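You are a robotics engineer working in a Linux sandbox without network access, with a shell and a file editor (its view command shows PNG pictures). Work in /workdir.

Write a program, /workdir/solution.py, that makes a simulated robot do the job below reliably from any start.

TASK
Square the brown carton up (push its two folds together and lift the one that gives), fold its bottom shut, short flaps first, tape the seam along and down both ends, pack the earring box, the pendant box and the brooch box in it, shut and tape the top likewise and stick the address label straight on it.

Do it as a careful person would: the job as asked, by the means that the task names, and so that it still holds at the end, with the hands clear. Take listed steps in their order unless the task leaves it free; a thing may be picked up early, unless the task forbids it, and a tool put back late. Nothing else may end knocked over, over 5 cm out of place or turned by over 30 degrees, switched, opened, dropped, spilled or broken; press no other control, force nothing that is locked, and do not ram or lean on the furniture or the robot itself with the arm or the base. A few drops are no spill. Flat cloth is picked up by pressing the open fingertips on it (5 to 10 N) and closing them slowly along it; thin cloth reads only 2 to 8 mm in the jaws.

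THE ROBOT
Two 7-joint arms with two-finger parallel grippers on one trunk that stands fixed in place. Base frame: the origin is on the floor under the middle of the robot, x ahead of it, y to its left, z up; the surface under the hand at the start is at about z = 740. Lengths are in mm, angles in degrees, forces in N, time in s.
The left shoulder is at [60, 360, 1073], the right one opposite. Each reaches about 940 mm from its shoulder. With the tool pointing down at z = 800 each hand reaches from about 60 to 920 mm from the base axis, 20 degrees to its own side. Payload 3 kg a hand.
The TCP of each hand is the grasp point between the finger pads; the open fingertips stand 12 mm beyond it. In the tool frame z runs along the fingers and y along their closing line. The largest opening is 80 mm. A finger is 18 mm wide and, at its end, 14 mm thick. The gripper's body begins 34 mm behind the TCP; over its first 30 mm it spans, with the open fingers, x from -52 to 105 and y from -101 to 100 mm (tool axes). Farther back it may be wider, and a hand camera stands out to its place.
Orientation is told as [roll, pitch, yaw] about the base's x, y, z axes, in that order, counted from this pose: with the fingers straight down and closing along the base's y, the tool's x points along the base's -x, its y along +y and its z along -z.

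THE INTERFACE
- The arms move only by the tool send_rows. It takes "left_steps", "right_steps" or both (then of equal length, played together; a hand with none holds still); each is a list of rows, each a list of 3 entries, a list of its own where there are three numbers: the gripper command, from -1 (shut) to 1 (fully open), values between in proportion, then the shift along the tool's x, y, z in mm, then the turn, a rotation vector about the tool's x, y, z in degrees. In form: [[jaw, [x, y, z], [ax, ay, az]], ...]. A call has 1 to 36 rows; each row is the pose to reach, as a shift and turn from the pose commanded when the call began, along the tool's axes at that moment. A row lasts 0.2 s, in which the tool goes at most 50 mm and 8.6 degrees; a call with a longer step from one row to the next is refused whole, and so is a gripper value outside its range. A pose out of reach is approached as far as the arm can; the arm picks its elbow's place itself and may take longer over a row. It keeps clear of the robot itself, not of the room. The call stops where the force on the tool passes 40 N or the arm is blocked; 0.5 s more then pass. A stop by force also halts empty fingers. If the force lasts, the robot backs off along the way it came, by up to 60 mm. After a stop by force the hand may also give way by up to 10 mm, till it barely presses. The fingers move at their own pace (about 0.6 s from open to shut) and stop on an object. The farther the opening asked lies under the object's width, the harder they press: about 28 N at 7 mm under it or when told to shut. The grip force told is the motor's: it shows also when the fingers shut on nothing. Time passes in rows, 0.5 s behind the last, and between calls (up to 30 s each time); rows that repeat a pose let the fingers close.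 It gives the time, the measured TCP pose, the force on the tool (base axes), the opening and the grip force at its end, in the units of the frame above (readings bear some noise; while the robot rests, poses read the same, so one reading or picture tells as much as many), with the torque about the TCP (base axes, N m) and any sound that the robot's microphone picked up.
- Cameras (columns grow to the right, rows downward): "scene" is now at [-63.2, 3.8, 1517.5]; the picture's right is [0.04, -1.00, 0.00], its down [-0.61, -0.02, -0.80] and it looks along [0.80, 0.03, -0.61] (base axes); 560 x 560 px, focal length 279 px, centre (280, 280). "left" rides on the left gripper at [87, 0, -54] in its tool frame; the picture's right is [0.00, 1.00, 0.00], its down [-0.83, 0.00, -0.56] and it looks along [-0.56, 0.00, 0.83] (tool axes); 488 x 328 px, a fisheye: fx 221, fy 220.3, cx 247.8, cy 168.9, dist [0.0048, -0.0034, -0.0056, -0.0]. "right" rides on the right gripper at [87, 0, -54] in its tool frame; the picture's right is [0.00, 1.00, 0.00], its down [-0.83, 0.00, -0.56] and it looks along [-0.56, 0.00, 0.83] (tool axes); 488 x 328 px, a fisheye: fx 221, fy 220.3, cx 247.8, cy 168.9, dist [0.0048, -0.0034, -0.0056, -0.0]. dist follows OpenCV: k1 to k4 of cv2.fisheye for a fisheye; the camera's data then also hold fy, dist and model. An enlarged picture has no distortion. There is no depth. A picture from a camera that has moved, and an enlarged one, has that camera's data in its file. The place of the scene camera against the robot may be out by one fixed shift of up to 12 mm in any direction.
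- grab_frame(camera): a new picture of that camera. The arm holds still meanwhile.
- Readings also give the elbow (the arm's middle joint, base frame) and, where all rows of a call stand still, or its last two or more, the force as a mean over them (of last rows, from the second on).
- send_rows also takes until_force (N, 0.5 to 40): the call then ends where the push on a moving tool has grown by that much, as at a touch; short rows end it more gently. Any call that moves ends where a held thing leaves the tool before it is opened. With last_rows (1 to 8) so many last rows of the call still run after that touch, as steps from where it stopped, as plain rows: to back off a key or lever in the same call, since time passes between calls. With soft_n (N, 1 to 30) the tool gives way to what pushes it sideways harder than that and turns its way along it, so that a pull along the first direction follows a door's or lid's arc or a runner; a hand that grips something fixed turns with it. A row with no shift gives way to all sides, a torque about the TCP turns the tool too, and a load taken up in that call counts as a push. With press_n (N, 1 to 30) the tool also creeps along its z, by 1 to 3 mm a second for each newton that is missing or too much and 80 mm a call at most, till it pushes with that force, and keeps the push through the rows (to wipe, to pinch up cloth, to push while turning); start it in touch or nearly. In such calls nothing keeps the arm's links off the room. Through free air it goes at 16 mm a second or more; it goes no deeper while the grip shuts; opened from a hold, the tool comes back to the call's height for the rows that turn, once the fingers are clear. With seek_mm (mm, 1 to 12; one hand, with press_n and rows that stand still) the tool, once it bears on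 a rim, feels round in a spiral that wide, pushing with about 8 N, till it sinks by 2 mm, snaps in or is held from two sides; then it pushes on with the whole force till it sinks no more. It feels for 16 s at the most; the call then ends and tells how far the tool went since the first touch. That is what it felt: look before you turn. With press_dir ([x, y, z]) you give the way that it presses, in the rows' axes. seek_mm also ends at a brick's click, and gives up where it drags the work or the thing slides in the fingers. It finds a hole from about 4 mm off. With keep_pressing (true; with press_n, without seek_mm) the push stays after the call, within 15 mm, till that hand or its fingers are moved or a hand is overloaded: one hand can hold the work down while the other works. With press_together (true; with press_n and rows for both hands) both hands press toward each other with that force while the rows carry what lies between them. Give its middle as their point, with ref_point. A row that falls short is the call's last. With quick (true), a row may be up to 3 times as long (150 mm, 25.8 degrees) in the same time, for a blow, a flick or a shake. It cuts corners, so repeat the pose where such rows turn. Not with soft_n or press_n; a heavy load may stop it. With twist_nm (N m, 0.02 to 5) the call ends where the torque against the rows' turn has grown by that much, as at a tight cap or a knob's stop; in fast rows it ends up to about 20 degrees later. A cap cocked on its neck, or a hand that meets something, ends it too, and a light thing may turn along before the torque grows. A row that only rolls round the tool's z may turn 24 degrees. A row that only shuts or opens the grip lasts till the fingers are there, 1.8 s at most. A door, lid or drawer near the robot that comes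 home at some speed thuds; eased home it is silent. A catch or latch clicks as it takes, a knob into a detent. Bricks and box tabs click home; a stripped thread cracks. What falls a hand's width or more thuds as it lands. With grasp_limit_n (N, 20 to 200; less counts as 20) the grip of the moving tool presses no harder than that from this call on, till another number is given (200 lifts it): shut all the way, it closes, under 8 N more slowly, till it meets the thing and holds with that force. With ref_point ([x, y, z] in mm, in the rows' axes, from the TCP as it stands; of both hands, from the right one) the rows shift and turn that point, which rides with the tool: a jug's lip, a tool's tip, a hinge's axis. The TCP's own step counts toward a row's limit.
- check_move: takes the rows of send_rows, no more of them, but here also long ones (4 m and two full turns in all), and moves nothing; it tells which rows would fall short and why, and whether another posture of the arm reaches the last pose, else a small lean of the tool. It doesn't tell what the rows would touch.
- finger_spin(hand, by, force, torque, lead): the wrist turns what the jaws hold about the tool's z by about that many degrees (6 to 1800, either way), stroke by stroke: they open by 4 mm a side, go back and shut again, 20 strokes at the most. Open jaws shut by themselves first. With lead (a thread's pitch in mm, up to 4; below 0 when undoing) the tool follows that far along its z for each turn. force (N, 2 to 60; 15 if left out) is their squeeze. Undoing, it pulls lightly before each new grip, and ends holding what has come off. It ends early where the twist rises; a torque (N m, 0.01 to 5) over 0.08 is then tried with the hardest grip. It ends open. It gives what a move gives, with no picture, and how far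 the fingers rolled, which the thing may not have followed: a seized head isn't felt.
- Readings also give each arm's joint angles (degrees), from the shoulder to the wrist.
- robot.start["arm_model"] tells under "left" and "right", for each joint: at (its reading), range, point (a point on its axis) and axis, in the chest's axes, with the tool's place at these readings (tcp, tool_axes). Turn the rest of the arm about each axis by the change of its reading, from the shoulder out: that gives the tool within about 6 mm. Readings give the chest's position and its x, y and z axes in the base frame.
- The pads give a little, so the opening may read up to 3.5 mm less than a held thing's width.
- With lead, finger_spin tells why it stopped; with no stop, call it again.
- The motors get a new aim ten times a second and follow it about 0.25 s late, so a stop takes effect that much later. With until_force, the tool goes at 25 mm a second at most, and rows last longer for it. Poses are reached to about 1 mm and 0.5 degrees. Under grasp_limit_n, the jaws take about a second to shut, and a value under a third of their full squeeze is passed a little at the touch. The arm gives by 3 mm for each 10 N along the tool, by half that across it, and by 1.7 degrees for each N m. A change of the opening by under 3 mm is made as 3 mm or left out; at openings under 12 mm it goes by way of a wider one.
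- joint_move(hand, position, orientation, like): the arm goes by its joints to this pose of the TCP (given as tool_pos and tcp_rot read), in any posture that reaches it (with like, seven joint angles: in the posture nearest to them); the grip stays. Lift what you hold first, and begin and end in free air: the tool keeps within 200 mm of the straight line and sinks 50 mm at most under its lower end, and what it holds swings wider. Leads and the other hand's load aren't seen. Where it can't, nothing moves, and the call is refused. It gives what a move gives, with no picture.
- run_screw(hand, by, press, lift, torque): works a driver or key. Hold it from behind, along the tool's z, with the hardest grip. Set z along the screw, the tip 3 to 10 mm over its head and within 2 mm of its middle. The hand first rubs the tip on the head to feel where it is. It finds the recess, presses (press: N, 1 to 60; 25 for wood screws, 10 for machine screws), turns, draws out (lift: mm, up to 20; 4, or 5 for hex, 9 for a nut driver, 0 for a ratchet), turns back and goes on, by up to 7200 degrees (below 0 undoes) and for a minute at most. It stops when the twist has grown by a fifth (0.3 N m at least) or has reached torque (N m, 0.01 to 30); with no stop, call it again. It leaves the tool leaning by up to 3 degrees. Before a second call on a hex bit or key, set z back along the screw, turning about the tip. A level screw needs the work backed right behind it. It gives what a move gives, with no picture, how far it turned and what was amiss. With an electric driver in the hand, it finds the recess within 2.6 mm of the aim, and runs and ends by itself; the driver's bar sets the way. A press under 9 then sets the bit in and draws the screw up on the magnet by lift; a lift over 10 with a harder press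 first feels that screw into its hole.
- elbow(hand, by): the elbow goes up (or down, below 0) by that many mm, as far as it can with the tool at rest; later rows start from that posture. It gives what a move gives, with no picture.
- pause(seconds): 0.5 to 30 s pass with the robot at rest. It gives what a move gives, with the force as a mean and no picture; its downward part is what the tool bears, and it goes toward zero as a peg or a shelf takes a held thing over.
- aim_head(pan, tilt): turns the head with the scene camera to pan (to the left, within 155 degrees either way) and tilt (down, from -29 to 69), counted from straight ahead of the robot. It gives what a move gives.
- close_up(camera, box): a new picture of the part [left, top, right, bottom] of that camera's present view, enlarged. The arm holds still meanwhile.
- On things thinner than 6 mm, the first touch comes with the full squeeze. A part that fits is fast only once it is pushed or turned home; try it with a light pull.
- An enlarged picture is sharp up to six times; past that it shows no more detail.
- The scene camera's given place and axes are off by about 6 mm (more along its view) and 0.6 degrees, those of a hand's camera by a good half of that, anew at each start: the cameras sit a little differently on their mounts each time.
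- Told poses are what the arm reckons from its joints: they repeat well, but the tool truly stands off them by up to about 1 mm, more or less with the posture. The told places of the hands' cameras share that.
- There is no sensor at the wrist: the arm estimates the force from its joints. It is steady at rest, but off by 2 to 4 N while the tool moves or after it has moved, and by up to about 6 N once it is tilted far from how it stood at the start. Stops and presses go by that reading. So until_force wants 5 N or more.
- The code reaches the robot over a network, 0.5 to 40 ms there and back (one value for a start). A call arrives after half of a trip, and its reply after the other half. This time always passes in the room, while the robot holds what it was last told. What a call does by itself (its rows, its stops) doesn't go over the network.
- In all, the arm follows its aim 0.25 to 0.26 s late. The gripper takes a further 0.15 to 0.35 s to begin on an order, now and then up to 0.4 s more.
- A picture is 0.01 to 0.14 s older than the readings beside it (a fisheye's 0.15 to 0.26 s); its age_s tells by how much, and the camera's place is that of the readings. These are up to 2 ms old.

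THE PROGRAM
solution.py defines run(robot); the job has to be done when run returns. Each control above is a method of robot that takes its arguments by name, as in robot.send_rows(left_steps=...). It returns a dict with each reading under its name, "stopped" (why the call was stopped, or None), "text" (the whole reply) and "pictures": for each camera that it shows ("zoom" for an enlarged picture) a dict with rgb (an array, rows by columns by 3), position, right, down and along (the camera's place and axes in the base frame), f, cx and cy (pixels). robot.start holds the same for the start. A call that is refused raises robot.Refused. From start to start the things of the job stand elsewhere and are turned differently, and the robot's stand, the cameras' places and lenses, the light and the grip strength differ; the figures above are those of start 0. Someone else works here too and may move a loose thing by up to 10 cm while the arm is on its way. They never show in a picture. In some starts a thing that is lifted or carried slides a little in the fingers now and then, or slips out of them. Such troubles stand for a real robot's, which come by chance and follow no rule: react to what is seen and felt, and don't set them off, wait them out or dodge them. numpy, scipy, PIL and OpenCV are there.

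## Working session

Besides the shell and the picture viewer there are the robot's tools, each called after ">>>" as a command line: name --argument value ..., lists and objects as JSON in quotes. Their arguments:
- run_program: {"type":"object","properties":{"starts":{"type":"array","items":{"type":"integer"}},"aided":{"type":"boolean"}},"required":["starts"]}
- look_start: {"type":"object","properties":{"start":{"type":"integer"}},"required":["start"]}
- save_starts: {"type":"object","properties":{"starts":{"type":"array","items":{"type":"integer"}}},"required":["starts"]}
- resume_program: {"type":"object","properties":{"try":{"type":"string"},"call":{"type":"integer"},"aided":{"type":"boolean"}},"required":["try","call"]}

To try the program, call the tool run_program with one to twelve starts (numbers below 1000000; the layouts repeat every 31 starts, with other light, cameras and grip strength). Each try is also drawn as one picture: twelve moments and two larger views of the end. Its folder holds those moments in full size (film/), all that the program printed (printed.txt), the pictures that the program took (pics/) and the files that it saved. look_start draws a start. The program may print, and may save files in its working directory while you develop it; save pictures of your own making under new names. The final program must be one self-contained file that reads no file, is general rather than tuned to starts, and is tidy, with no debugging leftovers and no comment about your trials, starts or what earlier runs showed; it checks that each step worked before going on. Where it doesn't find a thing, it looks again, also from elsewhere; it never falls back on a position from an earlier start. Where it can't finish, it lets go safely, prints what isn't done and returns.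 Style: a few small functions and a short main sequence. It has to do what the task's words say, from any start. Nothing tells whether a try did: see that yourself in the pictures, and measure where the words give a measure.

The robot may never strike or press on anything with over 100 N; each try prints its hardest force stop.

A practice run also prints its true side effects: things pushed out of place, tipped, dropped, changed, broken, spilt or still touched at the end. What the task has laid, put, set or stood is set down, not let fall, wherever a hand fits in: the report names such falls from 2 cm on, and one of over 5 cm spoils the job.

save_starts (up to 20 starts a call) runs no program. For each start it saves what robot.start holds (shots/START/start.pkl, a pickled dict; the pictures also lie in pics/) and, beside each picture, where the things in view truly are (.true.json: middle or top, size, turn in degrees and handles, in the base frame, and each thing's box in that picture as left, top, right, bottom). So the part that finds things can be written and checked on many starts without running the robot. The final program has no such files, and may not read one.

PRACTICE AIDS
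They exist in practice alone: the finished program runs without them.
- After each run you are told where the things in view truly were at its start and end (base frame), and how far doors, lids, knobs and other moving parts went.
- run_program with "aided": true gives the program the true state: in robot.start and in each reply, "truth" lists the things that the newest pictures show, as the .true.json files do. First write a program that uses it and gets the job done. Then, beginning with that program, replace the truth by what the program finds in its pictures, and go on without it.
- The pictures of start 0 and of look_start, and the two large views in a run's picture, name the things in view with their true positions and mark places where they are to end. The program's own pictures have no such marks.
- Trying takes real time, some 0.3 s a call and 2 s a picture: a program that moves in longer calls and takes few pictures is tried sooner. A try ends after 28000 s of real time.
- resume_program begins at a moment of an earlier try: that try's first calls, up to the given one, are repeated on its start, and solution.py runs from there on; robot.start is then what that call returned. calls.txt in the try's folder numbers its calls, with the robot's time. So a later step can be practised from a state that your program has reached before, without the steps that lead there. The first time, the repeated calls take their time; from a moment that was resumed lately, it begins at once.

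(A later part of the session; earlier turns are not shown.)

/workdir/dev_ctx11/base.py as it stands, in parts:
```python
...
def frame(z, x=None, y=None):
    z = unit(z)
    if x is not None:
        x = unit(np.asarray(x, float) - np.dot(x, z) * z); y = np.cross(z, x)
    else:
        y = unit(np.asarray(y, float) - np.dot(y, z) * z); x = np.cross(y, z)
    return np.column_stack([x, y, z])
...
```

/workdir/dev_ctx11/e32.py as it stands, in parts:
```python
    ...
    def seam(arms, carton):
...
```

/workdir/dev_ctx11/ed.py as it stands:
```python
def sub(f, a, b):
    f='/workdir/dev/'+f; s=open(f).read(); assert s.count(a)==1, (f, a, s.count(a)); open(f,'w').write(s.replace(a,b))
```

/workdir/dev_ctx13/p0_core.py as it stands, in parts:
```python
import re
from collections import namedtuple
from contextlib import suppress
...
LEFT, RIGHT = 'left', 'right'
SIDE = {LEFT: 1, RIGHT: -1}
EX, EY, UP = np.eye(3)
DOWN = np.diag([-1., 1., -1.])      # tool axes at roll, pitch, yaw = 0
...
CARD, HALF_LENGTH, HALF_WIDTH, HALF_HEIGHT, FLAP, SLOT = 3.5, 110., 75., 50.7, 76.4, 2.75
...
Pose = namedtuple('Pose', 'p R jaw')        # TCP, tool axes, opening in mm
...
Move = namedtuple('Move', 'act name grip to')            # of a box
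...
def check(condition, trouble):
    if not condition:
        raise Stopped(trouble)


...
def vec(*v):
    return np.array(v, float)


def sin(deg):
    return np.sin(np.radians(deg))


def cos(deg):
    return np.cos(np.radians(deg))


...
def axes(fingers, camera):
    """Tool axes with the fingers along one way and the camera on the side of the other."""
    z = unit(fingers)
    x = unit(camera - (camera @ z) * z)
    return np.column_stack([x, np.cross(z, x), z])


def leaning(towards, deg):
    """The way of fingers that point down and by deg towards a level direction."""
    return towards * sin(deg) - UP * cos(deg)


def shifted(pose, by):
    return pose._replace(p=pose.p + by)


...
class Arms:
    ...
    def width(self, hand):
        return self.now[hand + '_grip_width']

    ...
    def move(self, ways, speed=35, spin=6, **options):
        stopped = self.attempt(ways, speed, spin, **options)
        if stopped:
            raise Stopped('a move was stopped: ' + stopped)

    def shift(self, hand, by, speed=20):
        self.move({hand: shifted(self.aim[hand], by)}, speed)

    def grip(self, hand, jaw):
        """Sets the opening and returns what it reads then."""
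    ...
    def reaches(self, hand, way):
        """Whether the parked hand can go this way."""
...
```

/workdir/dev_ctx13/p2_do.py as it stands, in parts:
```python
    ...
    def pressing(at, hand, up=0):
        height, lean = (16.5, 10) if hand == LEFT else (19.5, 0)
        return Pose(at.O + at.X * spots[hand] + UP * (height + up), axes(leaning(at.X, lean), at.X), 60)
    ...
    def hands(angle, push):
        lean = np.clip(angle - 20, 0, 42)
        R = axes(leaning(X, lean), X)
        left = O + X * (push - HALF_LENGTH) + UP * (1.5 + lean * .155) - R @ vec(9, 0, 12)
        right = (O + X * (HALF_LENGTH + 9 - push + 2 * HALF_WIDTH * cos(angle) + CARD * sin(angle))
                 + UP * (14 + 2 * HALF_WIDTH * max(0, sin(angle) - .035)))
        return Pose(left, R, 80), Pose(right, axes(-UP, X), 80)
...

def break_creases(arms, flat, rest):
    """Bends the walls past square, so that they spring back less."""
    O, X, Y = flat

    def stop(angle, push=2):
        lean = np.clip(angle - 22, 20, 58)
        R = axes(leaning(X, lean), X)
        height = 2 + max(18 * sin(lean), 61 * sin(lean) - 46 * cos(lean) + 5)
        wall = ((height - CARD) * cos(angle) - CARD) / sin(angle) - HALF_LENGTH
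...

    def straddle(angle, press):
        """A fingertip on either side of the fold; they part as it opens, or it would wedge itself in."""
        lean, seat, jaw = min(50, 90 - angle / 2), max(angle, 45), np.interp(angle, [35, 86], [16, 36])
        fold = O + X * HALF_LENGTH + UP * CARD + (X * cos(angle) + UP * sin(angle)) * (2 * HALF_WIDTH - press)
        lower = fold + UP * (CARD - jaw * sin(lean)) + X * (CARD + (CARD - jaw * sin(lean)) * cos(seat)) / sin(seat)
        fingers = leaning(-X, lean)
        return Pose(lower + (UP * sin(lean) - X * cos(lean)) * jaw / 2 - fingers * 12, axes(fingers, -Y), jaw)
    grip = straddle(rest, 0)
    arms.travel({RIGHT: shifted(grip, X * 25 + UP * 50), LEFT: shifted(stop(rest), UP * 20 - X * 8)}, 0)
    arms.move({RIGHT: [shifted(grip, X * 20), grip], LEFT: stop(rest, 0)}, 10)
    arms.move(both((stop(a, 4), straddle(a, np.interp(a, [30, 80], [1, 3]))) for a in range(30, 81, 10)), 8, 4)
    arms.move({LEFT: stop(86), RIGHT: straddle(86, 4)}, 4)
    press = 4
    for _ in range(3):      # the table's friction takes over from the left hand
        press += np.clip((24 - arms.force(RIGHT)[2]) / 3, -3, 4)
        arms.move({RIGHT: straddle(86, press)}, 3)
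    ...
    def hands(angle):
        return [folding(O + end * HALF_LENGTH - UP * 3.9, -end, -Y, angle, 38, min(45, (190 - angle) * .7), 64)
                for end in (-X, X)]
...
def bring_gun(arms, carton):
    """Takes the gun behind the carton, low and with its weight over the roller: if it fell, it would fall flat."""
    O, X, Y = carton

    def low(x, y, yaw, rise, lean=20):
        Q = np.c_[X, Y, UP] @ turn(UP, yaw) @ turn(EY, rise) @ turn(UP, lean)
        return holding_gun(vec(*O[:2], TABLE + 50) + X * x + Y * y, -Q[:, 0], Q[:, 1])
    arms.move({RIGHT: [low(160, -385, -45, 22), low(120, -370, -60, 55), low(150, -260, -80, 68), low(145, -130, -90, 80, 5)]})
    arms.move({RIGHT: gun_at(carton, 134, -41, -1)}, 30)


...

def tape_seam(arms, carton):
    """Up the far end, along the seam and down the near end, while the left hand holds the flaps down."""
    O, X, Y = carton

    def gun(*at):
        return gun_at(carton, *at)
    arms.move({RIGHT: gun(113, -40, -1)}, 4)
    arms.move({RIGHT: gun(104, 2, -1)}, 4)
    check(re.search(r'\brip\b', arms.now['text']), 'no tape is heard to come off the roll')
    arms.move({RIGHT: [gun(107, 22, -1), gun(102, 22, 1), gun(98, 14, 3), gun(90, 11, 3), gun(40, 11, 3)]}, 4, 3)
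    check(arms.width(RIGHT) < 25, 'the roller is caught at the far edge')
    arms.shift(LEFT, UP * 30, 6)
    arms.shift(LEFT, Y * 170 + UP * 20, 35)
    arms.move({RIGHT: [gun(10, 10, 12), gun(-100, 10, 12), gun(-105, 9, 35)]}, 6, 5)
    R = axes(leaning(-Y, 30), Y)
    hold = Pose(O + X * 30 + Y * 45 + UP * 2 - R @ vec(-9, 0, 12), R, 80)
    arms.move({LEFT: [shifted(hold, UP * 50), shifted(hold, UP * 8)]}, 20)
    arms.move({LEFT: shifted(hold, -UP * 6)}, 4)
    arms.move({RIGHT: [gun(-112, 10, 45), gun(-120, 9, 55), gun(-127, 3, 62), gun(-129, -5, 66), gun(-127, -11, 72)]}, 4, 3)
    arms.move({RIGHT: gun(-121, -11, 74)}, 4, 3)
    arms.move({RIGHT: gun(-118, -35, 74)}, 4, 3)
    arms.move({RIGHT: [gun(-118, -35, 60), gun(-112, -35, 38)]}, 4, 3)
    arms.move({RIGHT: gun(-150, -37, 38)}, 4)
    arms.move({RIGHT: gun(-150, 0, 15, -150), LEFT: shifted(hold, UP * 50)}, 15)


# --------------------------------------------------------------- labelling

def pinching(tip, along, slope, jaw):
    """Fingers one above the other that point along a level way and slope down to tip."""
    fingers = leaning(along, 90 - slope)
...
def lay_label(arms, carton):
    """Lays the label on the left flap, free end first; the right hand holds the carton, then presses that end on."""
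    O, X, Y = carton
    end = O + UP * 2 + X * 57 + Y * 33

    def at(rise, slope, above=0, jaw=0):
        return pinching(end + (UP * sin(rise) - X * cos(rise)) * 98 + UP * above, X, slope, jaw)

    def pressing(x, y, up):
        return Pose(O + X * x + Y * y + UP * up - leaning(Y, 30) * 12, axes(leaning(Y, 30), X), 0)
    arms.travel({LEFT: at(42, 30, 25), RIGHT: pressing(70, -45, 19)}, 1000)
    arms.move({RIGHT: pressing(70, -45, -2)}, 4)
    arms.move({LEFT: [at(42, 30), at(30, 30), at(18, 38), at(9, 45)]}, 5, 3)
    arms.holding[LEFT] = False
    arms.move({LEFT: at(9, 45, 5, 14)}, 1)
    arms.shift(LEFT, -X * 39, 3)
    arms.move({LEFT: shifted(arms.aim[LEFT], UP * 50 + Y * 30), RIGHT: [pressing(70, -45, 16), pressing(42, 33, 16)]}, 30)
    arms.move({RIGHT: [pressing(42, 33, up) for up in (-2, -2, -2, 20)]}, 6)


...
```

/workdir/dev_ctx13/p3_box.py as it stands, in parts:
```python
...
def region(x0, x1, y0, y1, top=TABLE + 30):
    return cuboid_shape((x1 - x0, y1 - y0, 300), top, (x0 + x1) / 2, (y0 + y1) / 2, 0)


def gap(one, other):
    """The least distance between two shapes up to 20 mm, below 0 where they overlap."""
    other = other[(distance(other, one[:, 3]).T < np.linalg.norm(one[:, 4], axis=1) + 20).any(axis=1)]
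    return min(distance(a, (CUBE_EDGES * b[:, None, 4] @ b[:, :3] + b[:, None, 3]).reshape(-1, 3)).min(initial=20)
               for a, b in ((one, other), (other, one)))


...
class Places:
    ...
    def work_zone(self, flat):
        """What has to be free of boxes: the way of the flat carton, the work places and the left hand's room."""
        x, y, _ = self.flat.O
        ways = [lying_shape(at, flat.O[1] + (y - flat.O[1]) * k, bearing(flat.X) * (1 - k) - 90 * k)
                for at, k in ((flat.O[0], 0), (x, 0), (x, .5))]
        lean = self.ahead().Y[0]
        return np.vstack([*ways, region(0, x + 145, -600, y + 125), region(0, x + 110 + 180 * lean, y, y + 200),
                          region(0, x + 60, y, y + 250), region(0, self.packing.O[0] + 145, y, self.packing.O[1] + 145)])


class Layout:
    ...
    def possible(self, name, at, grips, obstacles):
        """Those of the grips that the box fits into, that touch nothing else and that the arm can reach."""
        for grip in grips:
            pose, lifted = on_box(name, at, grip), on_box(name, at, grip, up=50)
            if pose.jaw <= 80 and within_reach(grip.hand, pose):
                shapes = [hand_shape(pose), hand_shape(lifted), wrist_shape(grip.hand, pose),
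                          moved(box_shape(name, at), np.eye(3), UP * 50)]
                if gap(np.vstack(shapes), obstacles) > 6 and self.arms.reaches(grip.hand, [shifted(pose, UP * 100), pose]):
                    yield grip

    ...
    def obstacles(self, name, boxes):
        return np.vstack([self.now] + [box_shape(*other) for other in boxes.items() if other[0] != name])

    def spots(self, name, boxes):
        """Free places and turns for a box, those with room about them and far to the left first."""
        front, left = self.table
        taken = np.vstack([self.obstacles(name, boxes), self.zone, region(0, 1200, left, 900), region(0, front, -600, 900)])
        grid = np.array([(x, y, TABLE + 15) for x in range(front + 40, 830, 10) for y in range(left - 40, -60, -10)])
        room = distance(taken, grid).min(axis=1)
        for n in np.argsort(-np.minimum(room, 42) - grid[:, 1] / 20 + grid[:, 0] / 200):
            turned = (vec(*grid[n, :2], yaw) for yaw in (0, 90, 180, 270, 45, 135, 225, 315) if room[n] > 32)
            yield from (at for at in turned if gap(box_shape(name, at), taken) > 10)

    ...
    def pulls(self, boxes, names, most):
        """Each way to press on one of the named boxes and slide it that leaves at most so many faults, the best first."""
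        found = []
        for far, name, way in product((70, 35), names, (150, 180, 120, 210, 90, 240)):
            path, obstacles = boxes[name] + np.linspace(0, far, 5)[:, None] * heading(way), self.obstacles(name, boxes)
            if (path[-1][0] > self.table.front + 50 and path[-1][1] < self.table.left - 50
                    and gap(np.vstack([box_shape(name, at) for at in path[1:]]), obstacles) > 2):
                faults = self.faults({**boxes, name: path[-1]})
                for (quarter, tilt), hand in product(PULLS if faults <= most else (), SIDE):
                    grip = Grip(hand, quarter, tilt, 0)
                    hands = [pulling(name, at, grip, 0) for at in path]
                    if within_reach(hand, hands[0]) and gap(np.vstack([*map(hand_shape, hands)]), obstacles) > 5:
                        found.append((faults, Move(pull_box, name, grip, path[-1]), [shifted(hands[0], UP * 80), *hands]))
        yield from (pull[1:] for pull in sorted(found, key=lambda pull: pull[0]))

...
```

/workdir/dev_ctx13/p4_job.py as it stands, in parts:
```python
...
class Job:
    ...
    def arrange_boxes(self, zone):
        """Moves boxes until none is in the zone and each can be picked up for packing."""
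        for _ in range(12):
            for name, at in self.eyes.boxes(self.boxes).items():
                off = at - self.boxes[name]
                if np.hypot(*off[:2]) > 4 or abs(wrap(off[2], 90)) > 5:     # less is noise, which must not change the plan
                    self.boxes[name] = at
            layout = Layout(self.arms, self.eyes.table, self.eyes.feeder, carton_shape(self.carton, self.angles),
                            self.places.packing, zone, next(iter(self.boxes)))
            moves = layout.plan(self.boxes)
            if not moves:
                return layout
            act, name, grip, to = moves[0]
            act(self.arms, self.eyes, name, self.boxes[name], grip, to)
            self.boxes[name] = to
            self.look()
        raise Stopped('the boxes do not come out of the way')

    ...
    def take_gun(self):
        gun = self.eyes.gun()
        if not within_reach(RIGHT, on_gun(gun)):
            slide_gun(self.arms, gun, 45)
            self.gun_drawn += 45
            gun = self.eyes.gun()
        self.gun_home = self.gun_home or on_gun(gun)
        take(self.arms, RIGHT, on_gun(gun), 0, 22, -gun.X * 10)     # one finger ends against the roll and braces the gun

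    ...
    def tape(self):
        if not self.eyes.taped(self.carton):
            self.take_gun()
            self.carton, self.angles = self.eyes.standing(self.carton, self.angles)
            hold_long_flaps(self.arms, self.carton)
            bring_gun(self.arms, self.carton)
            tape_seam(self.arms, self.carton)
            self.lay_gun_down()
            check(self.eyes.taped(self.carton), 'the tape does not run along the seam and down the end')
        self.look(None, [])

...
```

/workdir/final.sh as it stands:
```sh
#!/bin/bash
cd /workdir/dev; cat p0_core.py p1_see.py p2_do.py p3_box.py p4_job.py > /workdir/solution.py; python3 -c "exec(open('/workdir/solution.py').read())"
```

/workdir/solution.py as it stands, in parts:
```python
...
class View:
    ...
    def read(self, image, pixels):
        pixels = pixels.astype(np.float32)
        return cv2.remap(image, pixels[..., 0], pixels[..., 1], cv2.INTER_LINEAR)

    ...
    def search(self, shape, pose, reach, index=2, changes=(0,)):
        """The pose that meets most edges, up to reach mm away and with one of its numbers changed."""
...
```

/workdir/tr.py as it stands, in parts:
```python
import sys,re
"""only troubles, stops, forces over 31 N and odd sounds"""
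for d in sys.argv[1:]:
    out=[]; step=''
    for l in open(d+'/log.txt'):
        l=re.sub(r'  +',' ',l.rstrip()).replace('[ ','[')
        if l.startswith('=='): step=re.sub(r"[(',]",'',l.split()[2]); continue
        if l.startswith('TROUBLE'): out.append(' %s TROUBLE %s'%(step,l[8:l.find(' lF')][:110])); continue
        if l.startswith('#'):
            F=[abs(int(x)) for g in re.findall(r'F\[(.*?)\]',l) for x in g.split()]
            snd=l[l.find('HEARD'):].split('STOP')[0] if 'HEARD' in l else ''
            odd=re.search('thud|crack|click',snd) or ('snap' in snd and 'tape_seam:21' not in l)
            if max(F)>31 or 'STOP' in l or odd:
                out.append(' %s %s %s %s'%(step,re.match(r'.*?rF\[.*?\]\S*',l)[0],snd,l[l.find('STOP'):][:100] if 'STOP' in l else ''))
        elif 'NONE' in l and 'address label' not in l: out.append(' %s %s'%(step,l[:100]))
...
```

```bash
cd /workdir && cat > /tmp/e.py <<'EOF'
exec(open('/workdir/dev/ed.py').read())
sub('p0_core.py', 'import re\nfrom collections', '''"""Squares a flat carton up, tapes its bottom, packs three boxes, tapes its top and labels it.

Things are found by fitting their edges to the cameras' pictures. Lengths are in mm and angles in degrees, in the
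base frame. The sequence is in run, at the end.
"""
import re
from collections''')
sub('p0_core.py', 'EX, EY, UP = np.eye(3)', 'EY, UP = np.eye(3)[1:]')
# break_creases in small parts
s = open('/workdir/dev/p2_do.py').read()
a, b = s.index('def break_creases'), s.index('    grip = straddle(rest, 0)')
s = s[:a] + '''def behind_wall(flat, angle, push=2):
    """The left fingertips low against the left wall, which stands at that angle, so that the carton cannot slide."""
    O, X, Y = flat
    lean = np.clip(angle - 22, 20, 58)
    R = axes(leaning(X, lean), X)
    height = 2 + max(18 * sin(lean), 61 * sin(lean) - 46 * cos(lean) + 5)
    wall = ((height - CARD) * cos(angle) - CARD) / sin(angle) - HALF_LENGTH
    return Pose(O + X * (wall + push) + UP * height - R @ vec(9, 0, 12), R, 80)


def astride_fold(flat, angle, press):
    """A right fingertip on either side of the upper fold; they part as it opens, or it would wedge itself in."""
    O, X, Y = flat
    lean, seat, jaw = min(50, 90 - angle / 2), max(angle, 45), np.interp(angle, [35, 86], [16, 36])
    fold = O + X * HALF_LENGTH + UP * CARD + (X * cos(angle) + UP * sin(angle)) * (2 * HALF_WIDTH - press)
    lower = fold + UP * (CARD - jaw * sin(lean)) + X * (CARD + (CARD - jaw * sin(lean)) * cos(seat)) / sin(seat)
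    fingers = leaning(-X, lean)
    return Pose(lower + (UP * sin(lean) - X * cos(lean)) * jaw / 2 - fingers * 12, axes(fingers, -Y), jaw)


def break_creases(arms, flat, rest):
    """Bends the walls past square, so that they spring back less."""
    X, stop, straddle = flat.X, partial(behind_wall, flat), partial(astride_fold, flat)
''' + s[b:]
a, b = s.index('def tape_seam'), s.index('# --------------------------------------------------------------- labelling')
s = s[:a] + '''def tape_seam(arms, carton):
    """Up the far end and along the seam. The left hand gives way once the tape holds the flaps down."""
    gun = partial(gun_at, carton)
    arms.move({RIGHT: gun(113, -40, -1)}, 4)
    arms.move({RIGHT: gun(104, 2, -1)}, 4)
    check(re.search(r'\\brip\\b', arms.now['text']), 'no tape is heard to come off the roll')
    arms.move({RIGHT: [gun(107, 22, -1), gun(102, 22, 1), gun(98, 14, 3), gun(90, 11, 3), gun(40, 11, 3)]}, 4, 3)
    check(arms.width(RIGHT) < 25, 'the roller is caught at the far edge')
    arms.shift(LEFT, UP * 30, 6)
    arms.shift(LEFT, carton.Y * 170 + UP * 20, 35)
    arms.move({RIGHT: [gun(10, 10, 12), gun(-100, 10, 12), gun(-105, 9, 35)]}, 6, 5)


def tape_near_end(arms, carton):
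    """Round the edge and down, then the blade cuts the tape. The left hand holds the carton meanwhile."""
    O, X, Y = carton
    gun, R = partial(gun_at, carton), axes(leaning(-Y, 30), Y)
    hold = Pose(O + X * 30 + Y * 45 + UP * 2 - R @ vec(-9, 0, 12), R, 80)
    arms.move({LEFT: [shifted(hold, UP * 50), shifted(hold, UP * 8)]}, 20)
    arms.move({LEFT: shifted(hold, -UP * 6)}, 4)
    edge = (-112, 10, 45), (-120, 9, 55), (-127, 3, 62), (-129, -5, 66), (-127, -11, 72)
    arms.move({RIGHT: [gun(*at) for at in edge]}, 4, 3)
    arms.move({RIGHT: gun(-121, -11, 74)}, 4, 3)
    arms.move({RIGHT: gun(-118, -35, 74)}, 4, 3)
    arms.move({RIGHT: [gun(-118, -35, 60), gun(-112, -35, 38)]}, 4, 3)
    arms.move({RIGHT: gun(-150, -37, 38)}, 4)
    arms.move({RIGHT: gun(-150, 0, 15, -150), LEFT: shifted(hold, UP * 50)}, 15)


''' + s[b:]
open('/workdir/dev/p2_do.py', 'w').write(s)
sub('p4_job.py', '''            tape_seam(self.arms, self.carton)
''', '''            tape_seam(self.arms, self.carton)
            tape_near_end(self.arms, self.carton)
''')
sub('p2_do.py', '''    arms.move({RIGHT: [low(160, -385, -45, 22), low(120, -370, -60, 55), low(150, -260, -80, 68), low(145, -130, -90, 80, 5)]})
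''', '''    way = (160, -385, -45, 22), (120, -370, -60, 55), (150, -260, -80, 68), (145, -130, -90, 80, 5)
    arms.move({RIGHT: [low(*at) for at in way]})
''')
sub('p2_do.py', '''    arms.move({LEFT: shifted(arms.aim[LEFT], UP * 50 + Y * 30), RIGHT: [pressing(70, -45, 16), pressing(42, 33, 16)]}, 30)
''', '''    away = shifted(arms.aim[LEFT], UP * 50 + Y * 30)
    arms.move({LEFT: away, RIGHT: [pressing(70, -45, 16), pressing(42, 33, 16)]}, 30)
''')
sub('p3_box.py', '''        lean = self.ahead().Y[0]
        return np.vstack([*ways, region(0, x + 145, -600, y + 125), region(0, x + 110 + 180 * lean, y, y + 200),
                          region(0, x + 60, y, y + 250), region(0, self.packing.O[0] + 145, y, self.packing.O[1] + 145)])
''', '''        lean, packing = self.ahead().Y[0], self.packing.O
        return np.vstack([*ways, region(0, x + 145, -600, y + 125), region(0, x + 110 + 180 * lean, y, y + 200),
                          region(0, x + 60, y, y + 250), region(0, packing[0] + 145, y, packing[1] + 145)])
''')
sub('p3_box.py', '''                if gap(np.vstack(shapes), obstacles) > 6 and self.arms.reaches(grip.hand, [shifted(pose, UP * 100), pose]):
''', '''                way = [shifted(pose, UP * 100), pose]
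                if gap(np.vstack(shapes), obstacles) > 6 and self.arms.reaches(grip.hand, way):
''')
sub('p3_box.py', '''        taken = np.vstack([self.obstacles(name, boxes), self.zone, region(0, 1200, left, 900), region(0, front, -600, 900)])
''', '''        off_table = region(0, 1200, left, 900), region(0, front, -600, 900)
        taken = np.vstack([self.obstacles(name, boxes), self.zone, *off_table])
''')
sub('p3_box.py', '"""Each way to press on one of the named boxes and slide it that leaves at most so many faults, the best first."""', '"""Each way to slide one of the named boxes that leaves at most so many faults, the best first."""')
sub('p3_box.py', '''                        found.append((faults, Move(pull_box, name, grip, path[-1]), [shifted(hands[0], UP * 80), *hands]))
''', '''                        move = Move(pull_box, name, grip, path[-1])
                        found.append((faults, move, [shifted(hands[0], UP * 80), *hands]))
''')
sub('p4_job.py', '''5:     # less is noise, which must not change the plan''', '''5:     # less is noise: keep the plan''')
sub('p4_job.py', '''     # one finger ends against the roll and braces the gun''', '''     # one finger braces the gun at its roll''')
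EOF
python3 /tmp/e.py && sed -i "s/'tape_seam:21' not in l/'tape_seam:21' not in l and 'tape_near_end:11' not in l/" tr.py && ./final.sh && awk 'length>120 {print FILENAME": "FNR": "length": "$0}' dev/p*.py; grep -n "EX\b" solution.py; sed -n '/^def break_creases/,/^def both/p' solution.py; md5sum solution.py; cp solution.py sol_v1.py
```

```text
def break_creases(arms, flat, rest):
    """Bends the walls past square, so that they spring back less."""
    X, stop, straddle = flat.X, partial(behind_wall, flat), partial(astride_fold, flat)
    grip = straddle(rest, 0)
    arms.travel({RIGHT: shifted(grip, X * 25 + UP * 50), LEFT: shifted(stop(rest), UP * 20 - X * 8)}, 0)
    arms.move({RIGHT: [shifted(grip, X * 20), grip], LEFT: stop(rest, 0)}, 10)
    arms.move(both((stop(a, 4), straddle(a, np.interp(a, [30, 80], [1, 3]))) for a in range(30, 81, 10)), 8, 4)
    arms.move({LEFT: stop(86), RIGHT: straddle(86, 4)}, 4)
    press = 4
    for _ in range(3):      # the table's friction takes over from the left hand
        press += np.clip((24 - arms.force(RIGHT)[2]) / 3, -3, 4)
        arms.move({RIGHT: straddle(86, press)}, 3)
    arms.shift(LEFT, (UP - X) * 30, 10)
    arms.shift(LEFT, UP * 130 - X * 150, 35)
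    for a in (95, 105, 115, 125, 135):
        arms.move({RIGHT: straddle(a, np.interp(a, [95, 135], [press, 2]))}, 8, 4)
    arms.move({RIGHT: [straddle(a, -2) for a in range(125, 74, -10)]}, 10, 4)
    arms.shift(RIGHT, (X + UP * .7) * 45, 10)


def both(pairs):
ef0c8ba28486aaf6bb1ee3aaf99a9bfa  solution.py
```

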